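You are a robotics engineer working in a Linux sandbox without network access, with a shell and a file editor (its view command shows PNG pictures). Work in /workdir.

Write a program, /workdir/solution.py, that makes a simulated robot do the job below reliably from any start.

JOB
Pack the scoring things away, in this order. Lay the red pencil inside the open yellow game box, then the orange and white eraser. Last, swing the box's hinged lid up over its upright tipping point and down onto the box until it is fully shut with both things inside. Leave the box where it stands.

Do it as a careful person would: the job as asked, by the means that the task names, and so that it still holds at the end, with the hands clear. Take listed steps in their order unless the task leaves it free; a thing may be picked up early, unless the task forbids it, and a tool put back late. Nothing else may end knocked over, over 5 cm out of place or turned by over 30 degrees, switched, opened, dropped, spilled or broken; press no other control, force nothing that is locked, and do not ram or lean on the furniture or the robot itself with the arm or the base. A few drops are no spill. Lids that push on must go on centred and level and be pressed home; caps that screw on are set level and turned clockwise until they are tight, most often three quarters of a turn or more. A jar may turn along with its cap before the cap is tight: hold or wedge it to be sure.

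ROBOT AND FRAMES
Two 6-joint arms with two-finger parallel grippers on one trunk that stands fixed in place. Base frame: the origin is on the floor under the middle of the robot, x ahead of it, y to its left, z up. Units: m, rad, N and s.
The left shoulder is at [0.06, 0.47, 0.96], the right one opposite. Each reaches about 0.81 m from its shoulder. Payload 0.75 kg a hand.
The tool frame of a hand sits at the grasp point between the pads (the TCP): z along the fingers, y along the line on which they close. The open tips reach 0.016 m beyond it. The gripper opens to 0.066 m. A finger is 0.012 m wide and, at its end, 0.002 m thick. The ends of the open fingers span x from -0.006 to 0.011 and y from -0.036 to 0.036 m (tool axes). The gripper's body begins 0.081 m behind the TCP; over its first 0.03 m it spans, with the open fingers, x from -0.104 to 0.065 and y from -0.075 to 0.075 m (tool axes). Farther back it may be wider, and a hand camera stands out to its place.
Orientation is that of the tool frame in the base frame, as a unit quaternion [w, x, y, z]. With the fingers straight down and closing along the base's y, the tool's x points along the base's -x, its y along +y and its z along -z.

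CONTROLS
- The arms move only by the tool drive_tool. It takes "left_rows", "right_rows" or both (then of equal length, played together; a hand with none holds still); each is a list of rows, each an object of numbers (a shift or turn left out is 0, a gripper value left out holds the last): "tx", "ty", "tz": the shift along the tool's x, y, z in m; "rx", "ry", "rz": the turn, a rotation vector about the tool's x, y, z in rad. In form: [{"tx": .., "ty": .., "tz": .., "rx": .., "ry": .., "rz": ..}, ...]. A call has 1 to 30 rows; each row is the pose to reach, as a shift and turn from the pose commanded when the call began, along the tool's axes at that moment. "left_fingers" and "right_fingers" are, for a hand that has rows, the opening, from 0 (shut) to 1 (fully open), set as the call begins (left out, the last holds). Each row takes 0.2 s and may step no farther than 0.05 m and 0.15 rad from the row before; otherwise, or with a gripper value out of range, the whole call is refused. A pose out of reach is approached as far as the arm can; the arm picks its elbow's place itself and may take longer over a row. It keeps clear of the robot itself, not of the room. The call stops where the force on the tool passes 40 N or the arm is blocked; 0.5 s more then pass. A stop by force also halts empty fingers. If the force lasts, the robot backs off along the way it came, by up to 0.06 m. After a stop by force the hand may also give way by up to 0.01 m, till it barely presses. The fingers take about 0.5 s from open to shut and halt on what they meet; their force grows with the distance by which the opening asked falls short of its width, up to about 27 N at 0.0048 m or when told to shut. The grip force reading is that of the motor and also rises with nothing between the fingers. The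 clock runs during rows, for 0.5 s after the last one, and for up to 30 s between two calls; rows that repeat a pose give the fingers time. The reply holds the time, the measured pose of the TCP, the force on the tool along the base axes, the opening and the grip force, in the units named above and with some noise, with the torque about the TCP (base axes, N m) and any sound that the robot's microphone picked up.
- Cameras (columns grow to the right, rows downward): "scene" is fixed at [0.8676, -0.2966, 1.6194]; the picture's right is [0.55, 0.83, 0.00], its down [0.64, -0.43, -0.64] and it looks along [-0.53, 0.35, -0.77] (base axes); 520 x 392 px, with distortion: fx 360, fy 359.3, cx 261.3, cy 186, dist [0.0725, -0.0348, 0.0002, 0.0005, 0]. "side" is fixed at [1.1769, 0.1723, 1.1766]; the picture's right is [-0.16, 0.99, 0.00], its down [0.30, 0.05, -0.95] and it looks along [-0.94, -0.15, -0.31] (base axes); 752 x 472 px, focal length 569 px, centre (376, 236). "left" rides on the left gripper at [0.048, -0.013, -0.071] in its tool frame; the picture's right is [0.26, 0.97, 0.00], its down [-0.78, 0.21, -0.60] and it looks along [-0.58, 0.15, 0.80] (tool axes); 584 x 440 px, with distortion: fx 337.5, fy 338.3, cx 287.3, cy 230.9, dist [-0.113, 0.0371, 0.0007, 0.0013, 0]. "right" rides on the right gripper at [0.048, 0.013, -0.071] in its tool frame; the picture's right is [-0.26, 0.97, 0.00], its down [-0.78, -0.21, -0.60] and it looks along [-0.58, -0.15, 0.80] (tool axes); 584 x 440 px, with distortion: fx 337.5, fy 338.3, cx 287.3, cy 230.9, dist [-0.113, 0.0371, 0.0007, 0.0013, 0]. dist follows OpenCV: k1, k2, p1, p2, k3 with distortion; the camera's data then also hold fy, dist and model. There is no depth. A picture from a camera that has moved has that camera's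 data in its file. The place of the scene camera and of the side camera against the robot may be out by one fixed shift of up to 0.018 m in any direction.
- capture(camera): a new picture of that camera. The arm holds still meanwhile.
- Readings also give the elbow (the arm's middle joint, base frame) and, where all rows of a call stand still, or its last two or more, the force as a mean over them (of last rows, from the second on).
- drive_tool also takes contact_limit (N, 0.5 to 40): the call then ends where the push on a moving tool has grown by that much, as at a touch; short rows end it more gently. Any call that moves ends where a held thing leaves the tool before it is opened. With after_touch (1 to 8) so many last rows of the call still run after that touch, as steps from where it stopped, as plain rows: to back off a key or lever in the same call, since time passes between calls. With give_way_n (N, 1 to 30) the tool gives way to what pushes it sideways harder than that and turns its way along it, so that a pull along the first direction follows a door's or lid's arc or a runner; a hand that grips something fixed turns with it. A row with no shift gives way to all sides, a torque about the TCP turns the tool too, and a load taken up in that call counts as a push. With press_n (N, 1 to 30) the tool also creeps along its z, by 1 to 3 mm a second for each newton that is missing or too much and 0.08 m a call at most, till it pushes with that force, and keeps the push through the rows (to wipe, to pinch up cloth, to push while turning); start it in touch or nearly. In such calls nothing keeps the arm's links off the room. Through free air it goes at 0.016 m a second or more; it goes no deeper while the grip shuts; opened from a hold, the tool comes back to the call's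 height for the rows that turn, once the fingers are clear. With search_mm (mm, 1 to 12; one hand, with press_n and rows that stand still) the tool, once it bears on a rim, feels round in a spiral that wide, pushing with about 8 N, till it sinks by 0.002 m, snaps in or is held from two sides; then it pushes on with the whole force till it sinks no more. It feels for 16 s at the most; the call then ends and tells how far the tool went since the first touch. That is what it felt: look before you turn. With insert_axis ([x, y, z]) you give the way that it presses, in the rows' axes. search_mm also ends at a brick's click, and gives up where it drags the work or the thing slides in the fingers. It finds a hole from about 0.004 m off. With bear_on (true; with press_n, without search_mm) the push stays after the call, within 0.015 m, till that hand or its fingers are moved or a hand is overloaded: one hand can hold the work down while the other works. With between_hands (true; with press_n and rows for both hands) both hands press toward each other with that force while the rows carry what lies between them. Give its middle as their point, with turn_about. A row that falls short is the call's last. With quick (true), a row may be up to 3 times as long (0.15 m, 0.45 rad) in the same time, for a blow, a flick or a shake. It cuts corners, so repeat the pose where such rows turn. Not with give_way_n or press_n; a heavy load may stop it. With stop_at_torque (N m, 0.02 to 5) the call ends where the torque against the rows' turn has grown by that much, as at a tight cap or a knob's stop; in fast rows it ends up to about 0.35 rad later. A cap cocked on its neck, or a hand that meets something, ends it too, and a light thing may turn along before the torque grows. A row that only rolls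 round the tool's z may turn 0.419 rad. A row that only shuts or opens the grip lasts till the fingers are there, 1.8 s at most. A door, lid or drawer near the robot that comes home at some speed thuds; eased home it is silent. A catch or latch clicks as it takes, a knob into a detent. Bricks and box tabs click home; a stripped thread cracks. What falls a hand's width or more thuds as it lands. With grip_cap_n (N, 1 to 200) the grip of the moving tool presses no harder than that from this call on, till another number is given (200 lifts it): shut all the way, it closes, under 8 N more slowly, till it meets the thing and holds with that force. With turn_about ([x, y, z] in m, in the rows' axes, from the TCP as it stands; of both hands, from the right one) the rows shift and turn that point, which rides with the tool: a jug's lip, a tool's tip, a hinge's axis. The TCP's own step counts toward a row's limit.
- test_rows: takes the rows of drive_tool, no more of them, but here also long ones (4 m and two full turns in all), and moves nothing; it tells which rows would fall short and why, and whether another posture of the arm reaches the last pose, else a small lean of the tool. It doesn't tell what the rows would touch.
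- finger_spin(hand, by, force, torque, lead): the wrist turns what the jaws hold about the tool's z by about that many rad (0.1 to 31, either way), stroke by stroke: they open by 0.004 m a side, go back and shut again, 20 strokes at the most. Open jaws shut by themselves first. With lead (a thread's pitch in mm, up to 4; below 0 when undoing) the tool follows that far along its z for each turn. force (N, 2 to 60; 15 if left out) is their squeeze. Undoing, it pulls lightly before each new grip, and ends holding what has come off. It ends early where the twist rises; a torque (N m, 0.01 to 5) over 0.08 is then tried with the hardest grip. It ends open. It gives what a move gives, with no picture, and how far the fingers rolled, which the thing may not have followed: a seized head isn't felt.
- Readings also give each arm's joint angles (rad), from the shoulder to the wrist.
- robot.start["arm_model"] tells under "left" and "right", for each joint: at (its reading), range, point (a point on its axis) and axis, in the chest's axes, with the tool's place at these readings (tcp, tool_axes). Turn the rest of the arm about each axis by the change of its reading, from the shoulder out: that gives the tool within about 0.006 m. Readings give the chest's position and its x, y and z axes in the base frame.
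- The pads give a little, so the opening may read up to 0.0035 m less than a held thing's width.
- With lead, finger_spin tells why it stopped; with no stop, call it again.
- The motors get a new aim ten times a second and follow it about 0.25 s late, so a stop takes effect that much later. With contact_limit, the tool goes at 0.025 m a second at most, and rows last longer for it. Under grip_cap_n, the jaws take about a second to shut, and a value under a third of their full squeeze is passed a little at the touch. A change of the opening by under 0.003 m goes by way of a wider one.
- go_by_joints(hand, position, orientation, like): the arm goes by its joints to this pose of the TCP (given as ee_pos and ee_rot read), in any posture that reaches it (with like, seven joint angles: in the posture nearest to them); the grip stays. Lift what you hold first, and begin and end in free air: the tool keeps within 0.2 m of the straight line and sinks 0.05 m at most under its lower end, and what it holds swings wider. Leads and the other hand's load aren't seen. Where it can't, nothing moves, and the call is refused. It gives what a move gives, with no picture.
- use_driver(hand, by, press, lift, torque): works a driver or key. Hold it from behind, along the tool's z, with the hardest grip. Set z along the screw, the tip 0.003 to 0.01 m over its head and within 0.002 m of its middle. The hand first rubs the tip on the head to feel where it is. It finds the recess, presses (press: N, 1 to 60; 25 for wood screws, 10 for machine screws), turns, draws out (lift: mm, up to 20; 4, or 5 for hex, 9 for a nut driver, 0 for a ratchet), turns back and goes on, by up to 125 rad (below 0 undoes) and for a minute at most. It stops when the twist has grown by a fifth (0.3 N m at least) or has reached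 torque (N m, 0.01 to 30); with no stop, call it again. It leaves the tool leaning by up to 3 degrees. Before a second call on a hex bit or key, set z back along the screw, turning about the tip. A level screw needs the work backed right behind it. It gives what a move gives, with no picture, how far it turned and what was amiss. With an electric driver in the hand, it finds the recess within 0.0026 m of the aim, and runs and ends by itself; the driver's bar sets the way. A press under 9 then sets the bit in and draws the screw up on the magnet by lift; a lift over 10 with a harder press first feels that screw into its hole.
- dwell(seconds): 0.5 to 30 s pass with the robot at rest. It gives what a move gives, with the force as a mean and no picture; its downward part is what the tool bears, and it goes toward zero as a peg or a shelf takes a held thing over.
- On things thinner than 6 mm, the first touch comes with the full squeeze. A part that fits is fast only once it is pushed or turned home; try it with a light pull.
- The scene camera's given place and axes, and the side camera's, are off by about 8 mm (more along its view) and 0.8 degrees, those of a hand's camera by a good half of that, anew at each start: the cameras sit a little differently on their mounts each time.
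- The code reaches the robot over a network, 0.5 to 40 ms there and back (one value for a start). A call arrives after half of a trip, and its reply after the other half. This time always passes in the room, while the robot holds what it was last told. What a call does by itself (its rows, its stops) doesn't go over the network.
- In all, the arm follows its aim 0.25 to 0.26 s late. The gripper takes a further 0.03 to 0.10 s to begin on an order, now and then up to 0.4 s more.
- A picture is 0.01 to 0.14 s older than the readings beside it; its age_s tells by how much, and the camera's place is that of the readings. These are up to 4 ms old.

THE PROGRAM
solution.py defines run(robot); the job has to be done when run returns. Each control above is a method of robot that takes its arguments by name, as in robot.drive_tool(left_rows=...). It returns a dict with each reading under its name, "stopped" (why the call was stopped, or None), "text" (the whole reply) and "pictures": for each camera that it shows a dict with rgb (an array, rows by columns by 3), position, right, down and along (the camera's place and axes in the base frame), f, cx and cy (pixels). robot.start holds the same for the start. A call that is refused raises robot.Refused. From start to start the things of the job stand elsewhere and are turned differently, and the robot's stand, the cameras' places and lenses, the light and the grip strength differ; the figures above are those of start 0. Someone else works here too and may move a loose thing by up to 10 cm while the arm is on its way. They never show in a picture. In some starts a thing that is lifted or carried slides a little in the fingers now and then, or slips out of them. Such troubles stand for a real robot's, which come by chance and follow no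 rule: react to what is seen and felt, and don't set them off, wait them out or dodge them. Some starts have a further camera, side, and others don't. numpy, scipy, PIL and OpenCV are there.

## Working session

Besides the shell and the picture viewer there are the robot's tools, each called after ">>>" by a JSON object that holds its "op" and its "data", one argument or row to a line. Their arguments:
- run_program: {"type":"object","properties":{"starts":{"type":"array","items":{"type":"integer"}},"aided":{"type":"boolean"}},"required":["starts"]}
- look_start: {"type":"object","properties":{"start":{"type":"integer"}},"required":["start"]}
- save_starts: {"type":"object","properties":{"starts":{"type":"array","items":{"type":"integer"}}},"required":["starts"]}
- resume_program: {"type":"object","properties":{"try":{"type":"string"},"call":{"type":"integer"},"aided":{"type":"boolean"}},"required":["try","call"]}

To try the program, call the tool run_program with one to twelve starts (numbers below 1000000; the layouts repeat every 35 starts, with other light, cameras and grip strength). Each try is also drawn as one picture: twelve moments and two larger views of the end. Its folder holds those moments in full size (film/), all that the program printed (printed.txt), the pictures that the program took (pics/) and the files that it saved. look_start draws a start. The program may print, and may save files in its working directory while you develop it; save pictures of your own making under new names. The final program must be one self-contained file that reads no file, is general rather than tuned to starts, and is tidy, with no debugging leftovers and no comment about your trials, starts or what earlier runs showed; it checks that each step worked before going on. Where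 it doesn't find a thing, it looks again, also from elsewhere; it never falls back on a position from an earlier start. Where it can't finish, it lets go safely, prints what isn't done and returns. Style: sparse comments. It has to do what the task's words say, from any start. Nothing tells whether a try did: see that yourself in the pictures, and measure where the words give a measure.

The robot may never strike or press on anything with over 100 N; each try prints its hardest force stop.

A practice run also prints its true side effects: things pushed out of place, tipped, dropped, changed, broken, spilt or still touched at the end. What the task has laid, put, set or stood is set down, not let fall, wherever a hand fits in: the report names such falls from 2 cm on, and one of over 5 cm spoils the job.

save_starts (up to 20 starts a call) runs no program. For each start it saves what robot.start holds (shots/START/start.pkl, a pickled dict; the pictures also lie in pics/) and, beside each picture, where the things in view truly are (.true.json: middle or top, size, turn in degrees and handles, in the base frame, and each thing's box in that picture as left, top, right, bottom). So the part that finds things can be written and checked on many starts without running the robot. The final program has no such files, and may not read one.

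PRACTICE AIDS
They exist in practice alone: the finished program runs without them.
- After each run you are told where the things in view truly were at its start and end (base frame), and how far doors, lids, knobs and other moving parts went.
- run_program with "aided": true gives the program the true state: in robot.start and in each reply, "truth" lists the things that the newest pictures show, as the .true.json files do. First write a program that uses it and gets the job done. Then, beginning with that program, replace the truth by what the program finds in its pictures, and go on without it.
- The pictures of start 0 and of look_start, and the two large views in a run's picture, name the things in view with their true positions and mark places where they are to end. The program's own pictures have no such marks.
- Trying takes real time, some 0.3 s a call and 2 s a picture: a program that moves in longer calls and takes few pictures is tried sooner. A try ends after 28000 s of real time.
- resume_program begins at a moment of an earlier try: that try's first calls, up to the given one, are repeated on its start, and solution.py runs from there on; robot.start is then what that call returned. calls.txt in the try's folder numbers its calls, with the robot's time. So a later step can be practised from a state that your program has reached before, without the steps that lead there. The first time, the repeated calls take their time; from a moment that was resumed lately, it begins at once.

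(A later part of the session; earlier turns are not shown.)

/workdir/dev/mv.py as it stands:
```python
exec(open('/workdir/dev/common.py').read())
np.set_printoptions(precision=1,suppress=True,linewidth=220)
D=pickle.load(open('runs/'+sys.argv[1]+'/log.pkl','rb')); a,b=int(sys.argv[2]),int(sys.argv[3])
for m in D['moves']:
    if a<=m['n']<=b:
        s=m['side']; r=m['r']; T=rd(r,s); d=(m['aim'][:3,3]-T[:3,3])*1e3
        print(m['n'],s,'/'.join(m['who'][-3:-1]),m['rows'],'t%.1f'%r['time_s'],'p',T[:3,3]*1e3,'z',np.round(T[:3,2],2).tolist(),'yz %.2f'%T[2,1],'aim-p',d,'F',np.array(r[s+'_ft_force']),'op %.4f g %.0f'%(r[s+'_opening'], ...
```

```bash
cd /workdir; python3 dev/mv.py 020_start213 109 118; python3 dev/mv.py 020_start220 137 147;  python3 dev/mv.py 020_start217 162 171; grep heard runs/020*/trace.txt | cut -c1-100
```

```text
110 right swing/follow 3 t184.0 p [ 587.  -352.5  916.6] z [0.62, 0.64, -0.44] yz -0.82 aim-p [-3.4 -2.9 -4.7] F [-13.5   1.8   3.9] op 0.0419 g 0 
111 right swing/follow 9 t186.3 p [ 624.6 -313.6  888.9] z [0.62, 0.65, -0.44] yz -0.82 aim-p [-34.9 -39.6  31.8] F [-14.   -2.9   4.7] op 0.0419 g 0 
112 right swing/follow 10 t188.9 p [ 567.6 -263.1  961.8] z [0.62, 0.65, -0.45] yz -0.52 aim-p [ 60.3 -50.1 -68.9] F [16.4  1.5 -5.1] op 0.0298 g 1 
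113 right swing/follow 14 t192.2 p [ 491.7 -188.9  989.5] z [0.45, 0.78, -0.45] yz -0.02 aim-p [ 73.9 -73.   -9.5] F [15.3  3.  -3.7] op 0.0237 g 0 
114 right swing/follow 16 t195.9 p [ 427.2 -107.8  955.1] z [0.25, 0.86, -0.44] yz 0.40 aim-p [ 62.7 -79.9  48.9] F [-8.6 -6.4  2.8] op 0.0434 g 0 
115 right swing/follow 19 t200.2 p [382.  -60.3 873. ] z [0.26, 0.86, -0.44] yz 0.69 aim-p [ 47.2 -45.3  85.1] F [2.3 1.5 5.3] op 0.0449 g 1 
116 right swing/follow 11 t202.9 p [346.5 -17.  818.4] z [0.24, 0.79, -0.56] yz 0.75 aim-p [ 33.  -42.6  53.9] F [-4.8 -9.6  6.2] op 0.0511 g 0 
117 right swing/follow 22 t207.9 p [318.9 -64.4 846.6] z [0.24, 0.79, -0.56] yz 0.77 aim-p [ 26.8  51.1 -24.7] F [ 6.6  9.  -7.7] op 0.0511 g 0 
138 right swing/follow 3 t229.9 p [ 339.2 -248.3  909. ] z [0.85, -0.43, -0.31] yz -0.79 aim-p [ 1.  -1.6 -0.6] F [0.3 3.2 5.8] op 0.0419 g 0 
139 right swing/follow 9 t232.2 p [ 385.7 -276.9  888.3] z [0.85, -0.43, -0.31] yz -0.78 aim-p [-46.1  27.2  18.4] F [1.  3.9 6.3] op 0.0419 g 0 
140 right swing/follow 18 t236.4 p [ 406.8 -207.7  968.7] z [0.85, -0.44, -0.29] yz -0.43 aim-p [-20.8 -70.3 -83.1] F [ -3.8 -13.8   2.1] op 0.0299 g 0 
141 right swing/follow 19 t240.7 p [ 431.7 -109.8  996.4] z [0.88, -0.23, -0.41] yz 0.08 aim-p [-24.2 -95.  -26. ] F [ 8.1 17.9 -3. ] op 0.0290 g 0 
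142 right swing/follow 17 t244.6 p [467.4 -15.3 964.2] z [0.91, -0.03, -0.41] yz 0.55 aim-p [-36.6 -95.4  50.3] F [ -8.3 -18.8   0.9] op 0.0316 g 0 
143 right swing/follow 14 t248.0 p [501.1  43.5 879.2] z [0.83, 0.17, -0.54] yz 0.71 aim-p [-33.4 -55.3  90.1] F [-11.9 -22.    3.1] op 0.0540 g 0 
144 right swing/follow 6 t249.7 p [502.3  59.2 825.2] z [0.83, 0.17, -0.54] yz 0.80 aim-p [ -1.  -12.7  59.5] F [-12.5 -22.9   7.1] op 0.0540 g 0 
145 right swing/follow 22 t254.6 p [448.3  59.5 848.8] z [0.82, 0.17, -0.54] yz 0.81 aim-p [ 54.6   3.9 -17.5] F [12.7 23.4 -9. ] op 0.0540 g 0 
163 right swing/follow 3 t301.8 p [196.7 163.6 921.3] z [0.48, 0.74, -0.47] yz 0.63 aim-p [-1.9  3.7  9.2] F [ -2.5 -12.5   3.1] op 0.0561 g 0 
164 right swing/follow 16 t305.5 p [236.6 228.4 878.8] z [0.47, 0.74, -0.48] yz 0.63 aim-p [-40.6 -61.1  51.9] F [ -1.7 -21.3   5.7] op 0.0561 g 0 
165 right swing/follow 16 t309.2 p [259.1 158.2 952.6] z [0.76, 0.42, -0.5] yz 0.42 aim-p [-21.3  73.7 -62.9] F [ 1.5  6.2 -7.7] op 0.0440 g 0 
166 right swing/follow 18 t313.3 p [312.3  68.5 977.4] z [0.84, 0.22, -0.5] yz -0.07 aim-p [-52.   91.1  13.5] F [ 1.8 23.3 -2.3] op 0.0250 g 0 
167 right swing/follow 17 t317.2 p [372.4 -18.3 945.4] z [0.85, 0.22, -0.48] yz -0.51 aim-p [-58.6  85.7  60.3] F [ 3.2 13.3 -5.3] op 0.0324 g 0 
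168 right swing/follow 16 t321.0 p [417.4 -72.7 869.2] z [0.78, 0.2, -0.59] yz -0.73 aim-p [-45.   55.3  99.2] F [ -7.6 -11.7   3.8] op 0.0442 g 0 
169 right swing/follow 11 t323.7 p [ 446.2 -116.5  815.3] z [0.81, 0.01, -0.59] yz -0.76 aim-p [-28.2  47.5  59. ] F [ -7.1 -11.5   5.4] op 0.0483 g 0 
170 right swing/follow 21 t328.4 p [ 393.4 -131.   840.7] z [0.81, -0.0, -0.59] yz -0.77 aim-p [ 54.6  17.3 -21.1] F [  7.6  11.  -10.1] op 0.0483 g 0 
runs/020_start210/trace.txt:   #115 g/swing/follow/send heard: click
runs/020_start211/trace.txt:   #123 g/swing/follow/send heard: click
runs/020_start212/trace.txt:   #109 g/swing/follow/send heard: click
runs/020_start213/trace.txt:   #117 g/swing/follow/send heard: click
runs/020_start214/trace.txt:   #111 g/swing/follow/send heard: click
runs/020_start215/trace.txt:   #109 g/swing/follow/send heard: click
runs/020_start216/trace.txt:   #115 g/swing/follow/send heard: click
runs/020_start217/trace.txt:   #170 g/swing/follow/send heard: click
runs/020_start218/trace.txt:   #104 g/swing/follow/send heard: click
runs/020_start219/trace.txt:   #128 g/swing/follow/send heard: click
runs/020_start220/trace.txt:   #145 g/swing/follow/send heard: click
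runs/020_start221/trace.txt:   #126 g/swing/follow/send heard: click
```

View /workdir/runs/020_start213/film.png

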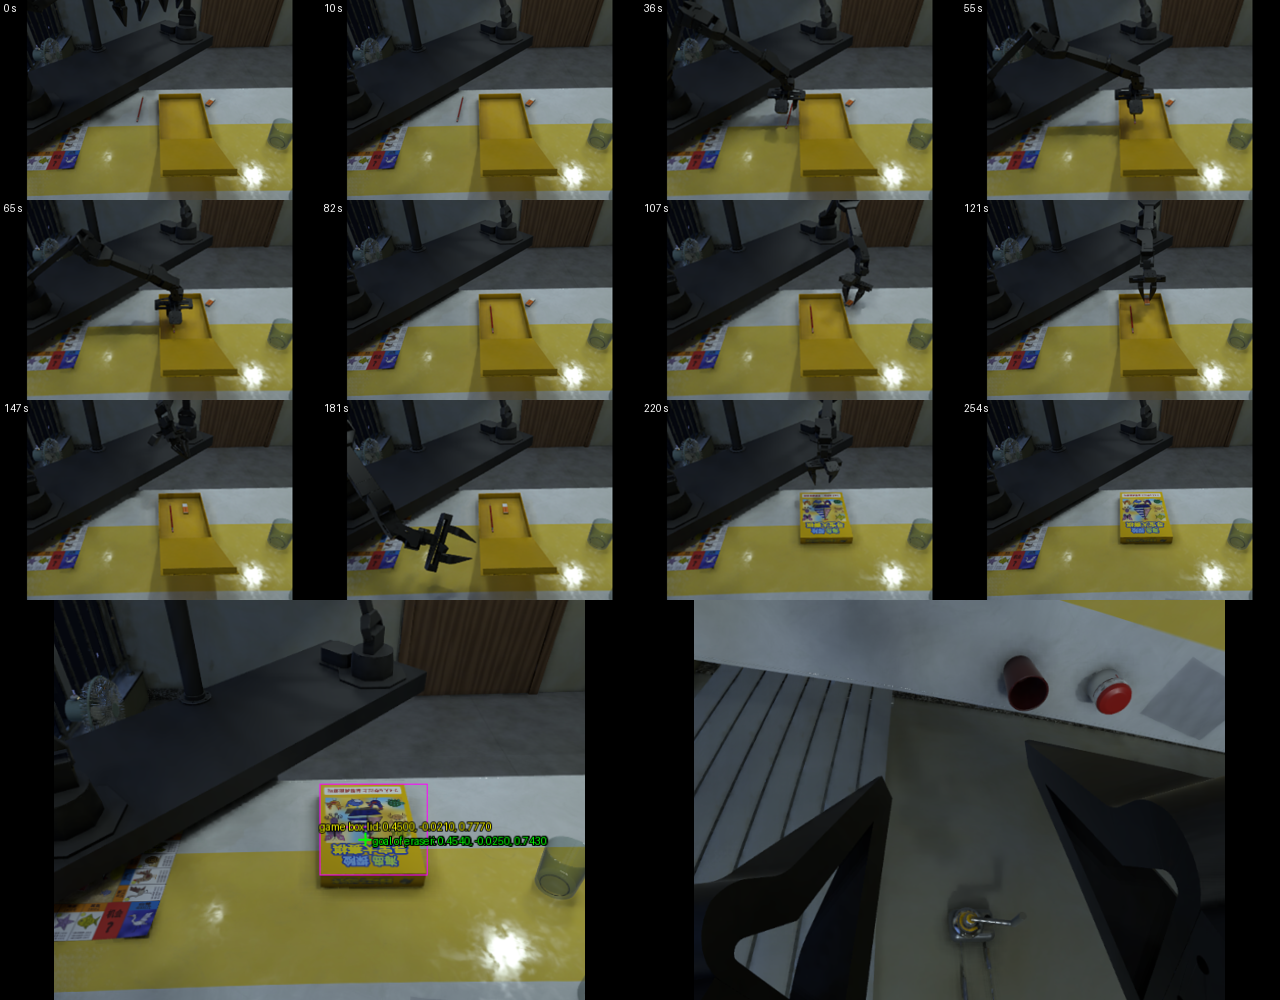

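>>> {"op": "run_program", "data": {
  "starts": [222,223,224,225,226,227,228,229,230,231,232,233]
}}

```text
start 222: the program ran to its end; ended at 247 s after 146 calls; force stops 0; side effects: none; picture: runs/021_start222/film.png
truly, at the start (base frame, m): pencil middle [0.49, -0.222, 0.744], turned 48.0 degrees; game box top [0.405, 0.051, 0.743], turned -123.0 degrees; eraser middle [0.443, 0.269, 0.746], turned -141.0 degrees; game box lid middle [0.629, -0.092, 0.85], turned to 150.0 degrees (shut 0.0, open 150.0); game box middle [0.405, 0.051, 0.758], turned -123.0 degrees
truly, at the end (base frame, m): game box top [0.4, 0.055, 0.743], turned -123.0 degrees; game box lid middle [0.395, 0.059, 0.777], turned to -0.0 degrees (shut 0.0, open 150.0); blue-backed golden carp card middle [0.354, -0.552, 0.746]; blue-backed golden pheasant card middle [0.357, -0.553, 0.745]; blue-backed green carp card middle [0.357, -0.548, 0.745]; blue-backed grey heron card middle [0.357, -0.544, 0.744]; blue-backed green snail card middle [0.355, -0.542, 0.742]; blue-backed blue whale card middle [0.352, -0.543, 0.741]; yellow-backed silver whale card middle [0.353, -0.447, 0.746]; yellow-backed speckled hen card middle [0.351, -0.45, 0.744]; yellow-backed starfish card middle [0.356, -0.453, 0.742]; yellow-backed turtle card middle [0.345, -0.451, 0.741]
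truly, parts that move: game box lid turns from 0 (shut) to 150 (open) degrees: 150 at the start, -0 to 150 on the way, -0 at the end; dial turns from 0 (shut) to 355 (open) degrees: 0 at the start, 0 to 0 on the way, 0 at the end
side True used True
eraser: the eraser has moved
END t 246.7 calls 146 pics 24 cpu 38

start 223: the program ran to its end; ended at 469 s after 250 calls; force stops 0; side effects: none; picture: runs/021_start223/film.png
truly, at the start (base frame, m): pencil middle [0.306, -0.238, 0.744], turned -171.0 degrees; game box top [0.471, -0.045, 0.743], turned 149.0 degrees; eraser middle [0.556, 0.253, 0.746], turned -3.0 degrees; game box lid middle [0.333, -0.273, 0.85], turned to 150.0 degrees (shut 0.0, open 150.0)
truly, at the end (base frame, m): pencil middle [0.465, -0.391, 0.744], turned 120.0 degrees; game box top [0.472, -0.045, 0.743], turned 149.0 degrees; eraser middle [0.556, 0.253, 0.746], turned -3.0 degrees; game box lid middle [0.334, -0.274, 0.85], turned to 150.0 degrees (shut 0.0, open 150.0)
truly, parts that move: game box lid turns from 0 (shut) to 150 (open) degrees: 150 at the start, 99.8 to 150 on the way, 150 at the end; dial turns from 0 (shut) to 355 (open) degrees: 0 at the start, 0 to 0 on the way, 0 at the end
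side True used True
pencil: no hand can lead the lid
pencil: no hand can lead the lid
pencil: no hand can lead the lid
pencil: no hand can lead the lid
pencil: no hand can lead the lid
pencil: no hand can lead the lid
pencil: no hand can lead the lid
pencil: no hand can lead the lid
pencil: no hand can lead the lid
Not done: the pencil, the eraser, the lid (the pencil is not in the box).
END t 468.7 calls 250 pics 35 cpu 137

start 224: the program ran to its end; ended at 299 s after 155 calls; force stops 0; side effects: none; picture: runs/021_start224/film.png
truly, at the start (base frame, m): pencil middle [0.452, -0.217, 0.744], turned 131.0 degrees; game box top [0.359, 0.068, 0.743], turned -177.0 degrees; eraser middle [0.457, 0.282, 0.746], turned -95.0 degrees; game box lid middle [0.374, -0.198, 0.85], turned to 150.0 degrees (shut 0.0, open 150.0); game box middle [0.359, 0.068, 0.758], turned -177.0 degrees
truly, at the end (base frame, m): game box top [0.364, 0.07, 0.743], turned -177.0 degrees; game box lid middle [0.363, 0.076, 0.777], turned to -0.0 degrees (shut 0.0, open 150.0); yellow-backed silver whale card middle [0.353, -0.546, 0.746]; yellow-backed golden moth card middle [0.351, -0.547, 0.744]; yellow-backed speckled hen card middle [0.352, -0.55, 0.744]; yellow-backed night moth card middle [0.35, -0.547, 0.743]; yellow-backed starfish card middle [0.357, -0.553, 0.742]; yellow-backed turtle card middle [0.346, -0.551, 0.741]; yellow-backed purple crab card middle [0.344, -0.549, 0.74]; blue-backed golden carp card middle [0.355, -0.652, 0.746]; blue-backed green carp card middle [0.358, -0.648, 0.745]; blue-backed grey heron card middle [0.358, -0.644, 0.744]; blue-backed golden pheasant card middle [0.357, -0.653, 0.745]; blue-backed green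 snail card middle [0.356, -0.642, 0.742]; blue-backed blue whale card middle [0.353, -0.643, 0.741]; blue-backed brown snail card middle [0.358, -0.656, 0.744]
truly, parts that move: game box lid turns from 0 (shut) to 150 (open) degrees: 150 at the start, -0 to 150 on the way, -0 at the end; dial turns from 0 (shut) to 355 (open) degrees: 0 at the start, 0 to 0 on the way, 0 at the end
side True used True
pencil: the pencil has moved
END t 298.9 calls 155 pics 27 cpu 56

start 225: the program ran to its end; ended at 221 s after 126 calls; force stops 0; side effects: none; picture: runs/021_start225/film.png
truly, at the start (base frame, m): pencil middle [0.344, -0.25, 0.744], turned 97.0 degrees; game box top [0.55, -0.046, 0.743], turned 30.0 degrees; eraser middle [0.406, 0.396, 0.746], turned 74.0 degrees; game box lid middle [0.415, 0.183, 0.85], turned to 150.0 degrees (shut 0.0, open 150.0); yellow-backed silver whale card middle [0.403, -0.496, 0.746]; yellow-backed red crane card middle [0.403, -0.498, 0.745]; yellow-backed golden moth card middle [0.401, -0.497, 0.744]; yellow-backed night moth card middle [0.4, -0.497, 0.743]; yellow-backed speckled hen card middle [0.402, -0.5, 0.744]; yellow-backed sand crab card middle [0.398, -0.499, 0.742]; yellow-backed turtle card middle [0.396, -0.501, 0.741]; yellow-backed purple crab card middle [0.394, -0.499, 0.74]; yellow-backed starfish card middle [0.407, -0.503, 0.742]; yellow-backed dark blue hen card middle [0.406, -0.504, 0.741]; blue-backed golden carp card middle [0.405, -0.602, 0.746]; blue-backed grey heron card middle [0.408, -0.594, 0.744]
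truly, at the end (base frame, m): pencil middle [0.554, -0.061, 0.748], turned 90.0 degrees; game box top [0.54, -0.047, 0.743], turned 30.0 degrees; eraser middle [0.489, 0.026, 0.75], turned 74.0 degrees; game box lid middle [0.543, -0.052, 0.777], turned to -0.0 degrees (shut 0.0, open 150.0); blue-backed golden carp card middle [0.405, -0.602, 0.746]; blue-backed golden pheasant card middle [0.407, -0.603, 0.745]; blue-backed green carp card middle [0.408, -0.598, 0.745]; blue-backed grey heron card middle [0.408, -0.594, 0.744]; yellow-backed silver whale card middle [0.403, -0.496, 0.746]; blue-backed brown snail card middle [0.408, -0.606, 0.744]; blue-backed green snail card middle [0.406, -0.592, 0.742]; blue-backed blue whale card middle [0.403, -0.593, 0.741]; blue-backed red beetle card middle [0.406, -0.607, 0.743]; yellow-backed speckled hen card middle [0.402, -0.5, 0.744]; blue-backed yellow fish card middle [0.404, -0.609, 0.742]; yellow-backed starfish card middle [0.407, -0.503, 0.742]
truly, parts that move: game box lid turns from 0 (shut) to 150 (open) degrees: 150 at the start, -0 to 150 on the way, -0 at the end; dial turns from 0 (shut) to 355 (open) degrees: 0 at the start, 0 to 0 on the way, 0 at the end
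side True used False
END t 221.0 calls 126 pics 15 cpu 28

start 226: the program ran to its end; ended at 246 s after 144 calls; force stops 0; side effects: none; picture: runs/021_start226/film.png
truly, at the start (base frame, m): pencil middle [0.426, -0.299, 0.744], turned 154.0 degrees; game box top [0.433, -0.019, 0.743], turned 20.0 degrees; eraser middle [0.428, 0.221, 0.746], turned -156.0 degrees; game box lid middle [0.344, 0.232, 0.85], turned to 150.0 degrees (shut 0.0, open 150.0)
truly, at the end (base frame, m): pencil middle [0.381, -0.038, 0.748], turned 110.0 degrees; game box top [0.435, -0.026, 0.743], turned 20.0 degrees; eraser middle [0.483, -0.073, 0.75], turned -75.0 degrees; game box lid middle [0.437, -0.032, 0.777], turned to -0.0 degrees (shut 0.0, open 150.0); yellow-backed silver whale card middle [0.403, -0.696, 0.746]; yellow-backed golden moth card middle [0.401, -0.697, 0.744]; yellow-backed red crane card middle [0.403, -0.698, 0.745]; yellow-backed night moth card middle [0.4, -0.697, 0.743]
truly, parts that move: game box lid turns from 0 (shut) to 150 (open) degrees: 150 at the start, -0 to 150 on the way, -0 at the end; dial turns from 0 (shut) to 355 (open) degrees: 0 at the start, 0 to 0 on the way, 0 at the end
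side True used True
END t 246.4 calls 144 pics 21 cpu 40

start 227: the program ran to its end; ended at 283 s after 165 calls; force stops 0; side effects: none; picture: runs/021_start227/film.png
truly, at the start (base frame, m): pencil middle [0.449, -0.207, 0.744], turned 155.0 degrees; game box top [0.446, 0.077, 0.743], turned 151.0 degrees; eraser middle [0.452, 0.424, 0.746], turned -101.0 degrees; game box lid middle [0.317, -0.156, 0.85], turned to 150.0 degrees (shut 0.0, open 150.0)
truly, at the end (base frame, m): pencil middle [0.417, 0.108, 0.748], turned 60.0 degrees; game box top [0.451, 0.078, 0.743], turned 150.0 degrees; eraser middle [0.495, 0.109, 0.75], turned 60.0 degrees; game box lid middle [0.454, 0.083, 0.777], turned to -0.0 degrees (shut 0.0, open 150.0); blue-backed golden carp card middle [0.304, -0.502, 0.746]; blue-backed golden pheasant card middle [0.307, -0.503, 0.745]; blue-backed brown snail card middle [0.307, -0.506, 0.744]; blue-backed green carp card middle [0.307, -0.498, 0.745]; blue-backed red beetle card middle [0.305, -0.507, 0.743]; blue-backed yellow fish card middle [0.303, -0.509, 0.742]; blue-backed grey heron card middle [0.307, -0.494, 0.744]; blue-backed green snail card middle [0.305, -0.492, 0.742]; blue-backed blue whale card middle [0.302, -0.493, 0.741]
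truly, parts that move: game box lid turns from 0 (shut) to 150 (open) degrees: 150 at the start, -0 to 150 on the way, -0 at the end; dial turns from 0 (shut) to 355 (open) degrees: 0 at the start, 0 to 0 on the way, 0 at the end
side True used False
pencil: the right arm has no free path
END t 283.2 calls 165 pics 17 cpu 35

start 228: the program ran to its end; ended at 318 s after 166 calls; force stops 0; side effects: none; picture: runs/021_start228/film.png
truly, at the start (base frame, m): pencil middle [0.326, -0.342, 0.744], turned 101.0 degrees; game box top [0.425, 0.053, 0.743], turned 178.0 degrees; eraser middle [0.313, 0.292, 0.746], turned -176.0 degrees; game box lid middle [0.418, -0.213, 0.85], turned to 150.0 degrees (shut 0.0, open 150.0); game box middle [0.425, 0.053, 0.758], turned 178.0 degrees
truly, at the end (base frame, m): game box top [0.428, 0.056, 0.743], turned 178.0 degrees; game box lid middle [0.428, 0.062, 0.777], turned to -0.0 degrees (shut 0.0, open 150.0); yellow-backed silver whale card middle [0.353, -0.546, 0.746]; yellow-backed golden moth card middle [0.351, -0.547, 0.744]; yellow-backed sand crab card middle [0.348, -0.549, 0.742]; yellow-backed starfish card middle [0.357, -0.553, 0.742]; yellow-backed turtle card middle [0.346, -0.551, 0.741]; blue-backed golden carp card middle [0.355, -0.652, 0.746]; blue-backed green carp card middle [0.358, -0.648, 0.745]; blue-backed grey heron card middle [0.358, -0.644, 0.744]; blue-backed golden pheasant card middle [0.357, -0.653, 0.745]; blue-backed brown snail card middle [0.358, -0.656, 0.744]; blue-backed yellow fish card middle [0.354, -0.659, 0.742]
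truly, parts that move: game box lid turns from 0 (shut) to 150 (open) degrees: 150 at the start, -0 to 150 on the way, -0 at the end
side True used True
pencil: the pencil is not under the hand
   #32 g/pick/follow/send stopped in row 7 (right hand): the held thing left the tool; the commanded pose is now the measured one
pencil: stopped in row 7 (right hand): the held thing left the tool; the commanded pose is now the measured one
the pencil slipped out
END t 317.7 calls 166 pics 25 cpu 54

start 229: the program ran to its end; ended at 245 s after 134 calls; force stops 0; side effects: none; picture: runs/021_start229/film.png
truly, at the start (base frame, m): pencil middle [0.383, -0.158, 0.744], turned -25.0 degrees; game box top [0.481, 0.096, 0.743], turned 102.0 degrees; eraser middle [0.474, 0.345, 0.746], turned -5.0 degrees; game box lid middle [0.221, 0.041, 0.85], turned to 150.0 degrees (shut 0.0, open 150.0); yellow-backed silver whale card middle [0.403, -0.496, 0.746]; yellow-backed red crane card middle [0.403, -0.498, 0.745]; yellow-backed golden moth card middle [0.401, -0.497, 0.744]; yellow-backed night moth card middle [0.4, -0.497, 0.743]; yellow-backed speckled hen card middle [0.402, -0.5, 0.744]; yellow-backed sand crab card middle [0.398, -0.499, 0.742]; yellow-backed turtle card middle [0.396, -0.501, 0.741]; yellow-backed purple crab card middle [0.394, -0.499, 0.74]; yellow-backed starfish card middle [0.407, -0.503, 0.742]; yellow-backed dark blue hen card middle [0.406, -0.504, 0.741]; blue-backed golden carp card middle [0.405, -0.602, 0.746]; blue-backed grey heron card middle [0.408, -0.594, 0.744]
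truly, at the end (base frame, m): game box top [0.484, 0.09, 0.743], turned 101.0 degrees; game box lid middle [0.49, 0.091, 0.777], turned to -0.0 degrees (shut 0.0, open 150.0); blue-backed golden carp card middle [0.405, -0.602, 0.746]; yellow-backed silver whale card middle [0.403, -0.496, 0.746]; blue-backed golden pheasant card middle [0.407, -0.603, 0.745]; blue-backed green carp card middle [0.408, -0.598, 0.745]; blue-backed grey heron card middle [0.408, -0.594, 0.744]; yellow-backed golden moth card middle [0.401, -0.497, 0.744]; blue-backed green snail card middle [0.406, -0.592, 0.742]; blue-backed brown snail card middle [0.408, -0.606, 0.744]; yellow-backed sand crab card middle [0.398, -0.499, 0.742]; blue-backed blue whale card middle [0.403, -0.593, 0.741]; blue-backed red beetle card middle [0.406, -0.607, 0.743]; yellow-backed turtle card middle [0.396, -0.501, 0.741]; blue-backed yellow fish card middle [0.404, -0.609, 0.742]
truly, parts that move: game box lid turns from 0 (shut) to 150 (open) degrees: 150 at the start, -0 to 150 on the way, -0 at the end; dial turns from 0 (shut) to 355 (open) degrees: 0 at the start, 0 to 0 on the way, 0 at the end
side True used True
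END t 244.7 calls 134 pics 21 cpu 41

start 230: the program ran to its end; ended at 430 s after 221 calls; force stops 0; side effects: none; picture: runs/021_start230/film.png
truly, at the start (base frame, m): pencil middle [0.406, -0.28, 0.744], turned -171.0 degrees; game box top [0.519, 0.003, 0.743], turned 164.0 degrees; eraser middle [0.321, 0.268, 0.746], turned -23.0 degrees; game box lid middle [0.447, -0.253, 0.85], turned to 150.0 degrees (shut 0.0, open 150.0)
truly, at the end (base frame, m): game box top [0.522, -0.006, 0.743], turned 167.0 degrees; game box lid middle [0.523, 0.0, 0.777], turned to -0.0 degrees (shut 0.0, open 150.0); yellow-backed silver whale card middle [0.353, -0.546, 0.746]; yellow-backed white egret card middle [0.354, -0.547, 0.745]; yellow-backed red crane card middle [0.353, -0.548, 0.745]; yellow-backed speckled hen card middle [0.352, -0.55, 0.744]; yellow-backed sand crab card middle [0.348, -0.549, 0.742]; yellow-backed starfish card middle [0.357, -0.553, 0.742]; yellow-backed turtle card middle [0.346, -0.551, 0.741]; yellow-backed dark blue hen card middle [0.356, -0.554, 0.741]; blue-backed golden carp card middle [0.355, -0.652, 0.746]; blue-backed green carp card middle [0.358, -0.648, 0.745]; blue-backed grey heron card middle [0.358, -0.644, 0.744]; blue-backed golden pheasant card middle [0.357, -0.653, 0.745]; blue-backed brown snail card middle [0.358, -0.656, 0.744]; blue-backed yellow fish card middle [0.354, -0.659, 0.742]
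truly, parts that move: game box lid turns from 0 (shut) to 150 (open) degrees: 150 at the start, -0 to 150 on the way, -0 at the end; dial turns from 0 (shut) to 355 (open) degrees: 0 at the start, 0 to 0 on the way, 0 at the end
side True used True
END t 429.9 calls 221 pics 33 cpu 87

start 231: the program ran to its end; ended at 246 s after 140 calls; force stops 0; side effects: none; picture: runs/021_start231/film.png
truly, at the start (base frame, m): pencil middle [0.362, -0.311, 0.744], turned 63.0 degrees; game box top [0.46, -0.042, 0.743], turned -129.0 degrees; eraser middle [0.582, 0.158, 0.746], turned -34.0 degrees; game box lid middle [0.667, -0.209, 0.85], turned to 150.0 degrees (shut 0.0, open 150.0)
truly, at the end (base frame, m): pencil middle [0.419, -0.065, 0.748], turned 139.0 degrees; game box top [0.457, -0.04, 0.743], turned -130.0 degrees; eraser middle [0.432, 0.003, 0.75], turned -40.0 degrees; game box lid middle [0.452, -0.036, 0.777], turned to -0.0 degrees (shut 0.0, open 150.0)
truly, parts that move: game box lid turns from 0 (shut) to 150 (open) degrees: 150 at the start, -0 to 150 on the way, -0 at the end; dial turns from 0 (shut) to 355 (open) degrees: 0 at the start, 0 to 0 on the way, 0 at the end
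side True used True
END t 245.5 calls 140 pics 21 cpu 34

start 232: the program ran to its end; ended at 319 s after 197 calls; force stops 0; side effects: none; picture: runs/021_start232/film.png
truly, at the start (base frame, m): pencil middle [0.493, -0.251, 0.744], turned 167.0 degrees; game box top [0.495, 0.099, 0.743], turned 91.0 degrees; eraser middle [0.446, 0.294, 0.746], turned 47.0 degrees; game box lid middle [0.229, 0.094, 0.85], turned to 150.0 degrees (shut 0.0, open 150.0)
truly, at the end (base frame, m): pencil middle [0.493, 0.048, 0.748], turned -164.0 degrees; game box top [0.5, 0.076, 0.743], turned 91.0 degrees; eraser middle [0.455, 0.127, 0.75], turned 1.0 degrees; game box lid middle [0.506, 0.077, 0.777], turned to -0.0 degrees (shut 0.0, open 150.0); blue-backed golden carp card middle [0.354, -0.552, 0.746]; blue-backed golden pheasant card middle [0.357, -0.553, 0.745]; blue-backed green carp card middle [0.357, -0.548, 0.745]; blue-backed grey heron card middle [0.357, -0.544, 0.744]; yellow-backed silver whale card middle [0.353, -0.447, 0.746]; yellow-backed white egret card middle [0.353, -0.447, 0.745]; yellow-backed red crane card middle [0.352, -0.448, 0.745]; yellow-backed speckled hen card middle [0.351, -0.45, 0.744]; yellow-backed starfish card middle [0.356, -0.453, 0.742]; yellow-backed sand crab card middle [0.347, -0.449, 0.742]; yellow-backed turtle card middle [0.345, -0.451, 0.741]; yellow-backed dark blue hen card middle [0.355, -0.454, 0.741]
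truly, parts that move: game box lid turns from 0 (shut) to 150 (open) degrees: 150 at the start, -0 to 150 on the way, -0 at the end
side True used False
eraser: the eraser slipped out
   #78 go/take/follow/send stopped in row 1 (left hand): the held thing left the tool; the commanded pose is now the measured one
eraser: stopped in row 1 (left hand): the held thing left the tool; the commanded pose is now the measured one
   #104 g/pick/follow/send stopped in row 7 (left hand): the held thing left the tool; the commanded pose is now the measured one
eraser: stopped in row 7 (left hand): the held thing left the tool; the commanded pose is now the measured one
the eraser slipped out
END t 319.4 calls 197 pics 19 cpu 34

start 233: the program ran to its end; ended at 240 s after 141 calls; force stops 0; side effects: none; picture: runs/021_start233/film.png
truly, at the start (base frame, m): pencil middle [0.455, -0.224, 0.744], turned 133.0 degrees; game box top [0.475, 0.077, 0.743], turned 90.0 degrees; eraser middle [0.429, 0.304, 0.746], turned -97.0 degrees; game box lid middle [0.209, 0.078, 0.85], turned to 150.0 degrees (shut 0.0, open 150.0); yellow-backed silver whale card middle [0.353, -0.546, 0.746]; yellow-backed red crane card middle [0.353, -0.548, 0.745]; yellow-backed golden moth card middle [0.351, -0.547, 0.744]; yellow-backed night moth card middle [0.35, -0.547, 0.743]; yellow-backed speckled hen card middle [0.352, -0.55, 0.744]; yellow-backed sand crab card middle [0.348, -0.549, 0.742]; yellow-backed turtle card middle [0.346, -0.551, 0.741]; yellow-backed purple crab card middle [0.344, -0.549, 0.74]; yellow-backed starfish card middle [0.357, -0.553, 0.742]; yellow-backed dark blue hen card middle [0.356, -0.554, 0.741]
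truly, at the end (base frame, m): pencil middle [0.456, 0.024, 0.748], turned -150.0 degrees; game box top [0.472, 0.064, 0.743], turned 90.0 degrees; eraser middle [0.411, 0.085, 0.75], turned -150.0 degrees; game box lid middle [0.478, 0.063, 0.777], turned to -0.0 degrees (shut 0.0, open 150.0); yellow-backed silver whale card middle [0.353, -0.546, 0.746]; yellow-backed speckled hen card middle [0.352, -0.55, 0.744]; yellow-backed starfish card middle [0.357, -0.553, 0.742]; blue-backed golden carp card middle [0.355, -0.652, 0.746]; blue-backed green carp card middle [0.358, -0.648, 0.745]; blue-backed grey heron card middle [0.358, -0.644, 0.744]; blue-backed golden pheasant card middle [0.357, -0.653, 0.745]; blue-backed green snail card middle [0.356, -0.642, 0.742]; blue-backed brown snail card middle [0.358, -0.656, 0.744]; blue-backed yellow fish card middle [0.354, -0.659, 0.742]
truly, parts that move: game box lid turns from 0 (shut) to 150 (open) degrees: 150 at the start, -0 to 150 on the way, -0 at the end
side True used False
eraser: the eraser is not under the hand
END t 239.6 calls 141 pics 17 cpu 31
```

```bash
cd /workdir; grep -v -E "route|observe \[(scene|side)" runs/021_start223/trace.txt | cut -c1-210 | head -90
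```

```text
side True used True
#4 t7 find_box [[scene, side]] -> True  box 0.417 -0.152 57.6 lid 149.7 c001 g[]
#6 t7 believed [pencil, scene] -> [(0.327 -0.222 0.740 9) s0.75 v1.00] 
#6 t7 believed [pencil, side] -> [(0.330 -0.231 0.740 9) s0.66 v1.00] 
#9 t27 observe [right] -> fit(141 0.66 n404)  box 0.410 -0.171 57.9 lid 149.6 c004 g[[0.84, 0.06]]
#9 t27 believed [pencil, right] -> [(0.318 -0.240 0.740 9) s0.65 v1.00, (0.202 0.537 0.740 85) s0.30 v0.88] 
#9 t27 locate [pencil] -> (0.318 -0.240 0.740 9) 
#9 t27 choose [pencil, (0.318 -0.240 0.740 9), 0] -> [8.3508, right, None] 
#9 t27 best_swing [1.7453] -> [right, swing(c0.78 e1 f-1 [[2.61, 0.49, 0.0, 0.2], [1.75, 0.49, 0.24, 0.2]])] 
#12 t41 observe [right] -> fit(150 0.84 n285)  box 0.401 -0.168 58.3 lid 149.4 c005 g[[0.84, 0.06]]
#12 t41 best_swing [1.7453] -> [right, swing(c0.77 e1 f-1 [[2.61, 0.49, 0.0, 0.2], [1.75, 0.49, 0.24, 0.2]])] 
#15 t46 observe [right] -> fit(127 0.80 n254)  box 0.399 -0.168 58.4 lid 149.5 c006 g[[0.84, 0.07]]
#23 t61 find_lid [[scene, side]] -> True  box 0.402 -0.166 59.3 lid 100.8 c008 g[[0.84, 0.07]]
#23 t61 swing [1.7453] -> None 
#26 t70 observe [right] -> fit(49 0.69 n124)  box 0.402 -0.166 59.2 lid 100.7 c009 g[[0.84, 0.07]]
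#26 t70 believed [pencil, right] -> [(0.313 -0.241 0.740 9) s0.69 v1.00] 
#26 t70 locate [pencil] -> (0.313 -0.241 0.740 9) 
#26 t70 choose [pencil, (0.313 -0.241 0.740 9), 1] -> [6.8423, right, grasp(c3.84 pitch -0 open 0.036 place(c3.31 (0.493 -0.392 0.740 120)))] 
#29 t80 observe [right] -> None  box 0.402 -0.166 59.2 lid 100.7 c010 g[[0.84, 0.07]]
#29 t80 sightings [right, pencil, [0.313, -0.242, 0.74], [0.1700, 0.1700]] -> [(0.306 -0.240 0.740 9) s0.67 v0.76, (0.363 -0.231 0.740 9) s0.38 v0.40] 
#41 t93 touch_down [0.7400] -> 0.7422 
#41 t93 settle [right, 0.7400] -> 0.0022 
#43 t96 pick [right, pencil, (0.313 -0.241 0.740 9), grasp(c3.84 pitch -0 open 0.036 place(c3.31 (0.493 -0.392 0.740 120)))] -> None 
#56 t112 touch_down [0.7400] -> 0.7411 
#58 t115 lay [place(c3.31 (0.493 -0.392 0.740 120))] -> False 
#61 t122 observe [right] -> fit(41 0.75 n95)  box 0.400 -0.166 59.1 lid 100.7 c011 g[[0.84, 0.07]]
#61 t122 believed [pencil, right] -> [(0.485 -0.390 0.740 120) s0.80 v1.00] 
#61 t122 locate [pencil] -> (0.485 -0.390 0.740 120) 
#61 t122 choose [pencil, (0.485 -0.390 0.740 120), 0] -> [2.8691, right, None] 
#61 t122 best_swing [2.6180] -> [right, swing(c0.78 e1 f-1 [[1.76, 0.49, 0.24, 0.2], [2.62, 0.49, 0.0, 0.2]])] 
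#63 t129 observe [right] -> fit(113 0.69 n298)  box 0.400 -0.165 59.1 lid 100.6 c012 g[[0.84, 0.07]]
#63 t129 best_swing [2.6180] -> [right, swing(c0.77 e1 f-1 [[1.76, 0.49, 0.24, 0.2], [2.62, 0.49, 0.0, 0.2]])] 
#67 t142 observe [right] -> fit(73 0.76 n161)  box 0.400 -0.166 59.1 lid 100.4 c013 g[[0.84, 0.08]]
#75 t156 find_lid [[scene, side]] -> True  box 0.399 -0.166 58.8 lid -0.1 c015 g[[0.84, 0.08]]
#78 t170 observe [right] -> fit(90 0.79 n202)  box 0.399 -0.168 58.7 lid -0.2 c016 g[[0.84, 0.08]]
#78 t170 find_lid [[right, scene, side]] -> True  box 0.399 -0.168 58.7 lid -0.2 c016 g[[0.84, 0.08]]
#78 t170 swing [2.6180] -> None 
#80 t178 observe [right] -> None  box 0.399 -0.168 58.7 lid -0.1 c017 g[[0.84, 0.08]]
#80 t178 believed [pencil, right] -> [(0.487 -0.395 0.740 120) s0.79 v1.00] 
#80 t178 locate [pencil] -> (0.487 -0.395 0.740 120) 
#80 t178 choose [pencil, (0.487 -0.395 0.740 120), 1] -> [4.7365, right, None] 
#80 t178 best_swing [2.6180] -> [left, swing(cinf e0 f0 )] 
pencil: no hand can lead the lid
#82 t185 observe [right] -> None  box 0.399 -0.168 58.7 lid -0.1 c018 g[[0.84, 0.08]]
#82 t185 believed [pencil, right] -> [(0.485 -0.392 0.740 120) s0.70 v1.00] 
#82 t185 locate [pencil] -> (0.485 -0.392 0.740 120) 
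#82 t185 choose [pencil, (0.485 -0.392 0.740 120), 2] -> [4.5644, right, grasp(c1.56 pitch 0 open 0.036 place(c1.36 (0.485 -0.392 0.740 -60)))] 
#86 t201 observe [right] -> None  box 0.399 -0.168 58.7 lid -0.1 c019 g[[0.84, 0.08]]
#86 t201 sightings [right, pencil, [0.486, -0.392, 0.74], [0.1700, 0.1700]] -> [(0.490 -0.398 0.740 120) s0.65 v0.82, (0.472 -0.366 0.740 120) s0.48 v0.50] 
#98 t214 touch_down [0.7400] -> 0.7418 
#98 t214 settle [right, 0.7400] -> 0.0018 
#100 t218 pick [right, pencil, (0.485 -0.392 0.740 120), grasp(c1.56 pitch 0 open 0.036 place(c1.36 (0.485 -0.392 0.740 -60)))] -> None 
#114 t231 touch_down [0.7400] -> 0.7411 
#116 t234 lay [place(c1.36 (0.485 -0.392 0.740 -60))] -> False 
#119 t238 observe [right] -> fit(32 0.79 n66)  box 0.399 -0.167 58.8 lid -0.1 c020 g[[0.84, 0.08]]
#119 t238 believed [pencil, right] -> [(0.481 -0.398 0.740 120) s0.83 v1.00] 
#119 t238 locate [pencil] -> (0.481 -0.398 0.740 120) 
#119 t238 choose [pencil, (0.481 -0.398 0.740 120), 0] -> [2.8650, right, None] 
#119 t238 best_swing [2.6180] -> [left, swing(cinf e0 f0 )] 
pencil: no hand can lead the lid
#121 t244 observe [right] -> fit(38 0.67 n103)  box 0.399 -0.167 58.8 lid -0.1 c021 g[[0.84, 0.08]]
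#121 t244 believed [pencil, right] -> [(0.481 -0.396 0.740 120) s0.81 v1.00] 
#121 t244 locate [pencil] -> (0.481 -0.396 0.740 120) 
#121 t244 choose [pencil, (0.481 -0.396 0.740 120), 1] -> [4.6558, right, None] 
#121 t244 best_swing [2.6180] -> [left, swing(cinf e0 f0 )] 
pencil: no hand can lead the lid
#123 t252 observe [right] -> fit(46 0.66 n135)  box 0.400 -0.167 58.9 lid -0.1 c022 g[[0.84, 0.08]]
#123 t252 believed [pencil, right] -> [(0.481 -0.396 0.740 120) s0.75 v1.00] 
#123 t252 locate [pencil] -> (0.481 -0.396 0.740 120) 
#123 t252 choose [pencil, (0.481 -0.396 0.740 120), 2] -> [4.6680, right, grasp(c1.67 pitch 0 open 0.036 place(c1.46 (0.481 -0.396 0.740 120)))] 
#127 t270 observe [right] -> fit(11 0.68 n30)  box 0.400 -0.167 58.9 lid -0.1 c023 g[[0.84, 0.08]]
#127 t270 sightings [right, pencil, [0.481, -0.396, 0.74], [0.1700, 0.1700]] -> [(0.477 -0.390 0.740 120) s0.73 v0.82, (0.486 -0.405 0.740 120) s0.48 v0.51] 
#140 t284 touch_down [0.7400] -> 0.7413 
#140 t284 settle [right, 0.7400] -> 0.0013 
#142 t287 pick [right, pencil, (0.481 -0.396 0.740 120), grasp(c1.67 pitch 0 open 0.036 place(c1.46 (0.481 -0.396 0.740 120)))] -> None 
#156 t301 touch_down [0.7400] -> 0.7412 
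#158 t304 lay [place(c1.46 (0.481 -0.396 0.740 120))] -> False 
#161 t309 observe [right] -> fit(45 0.66 n132)  box 0.400 -0.168 58.9 lid -0.1 c024 g[[0.84, 0.08]]
#161 t309 believed [pencil, right] -> [(0.475 -0.398 0.740 120) s0.79 v1.00] 
#161 t309 locate [pencil] -> (0.475 -0.398 0.740 120) 
#161 t309 choose [pencil, (0.475 -0.398 0.740 120), 0] -> [2.9129, right, None] 
#161 t309 best_swing [2.6180] -> [left, swing(cinf e0 f0 )] 
pencil: no hand can lead the lid
#163 t316 observe [right] -> fit(39 0.71 n95)  box 0.400 -0.168 58.9 lid -0.1 c025 g[[0.84, 0.08]]
#163 t316 believed [pencil, right] -> [(0.477 -0.398 0.740 120) s0.84 v1.00] 
#163 t316 locate [pencil] -> (0.477 -0.398 0.740 120) 
#163 t316 choose [pencil, (0.477 -0.398 0.740 120), 1] -> [4.6577, right, None] 
#163 t316 best_swing [2.6180] -> [left, swing(cinf e0 f0 )] 
pencil: no hand can lead the lid
#165 t324 observe [right] -> fit(13 0.60 n45)  box 0.400 -0.168 58.9 lid -0.1 c026 g[[0.84, 0.08]]
```

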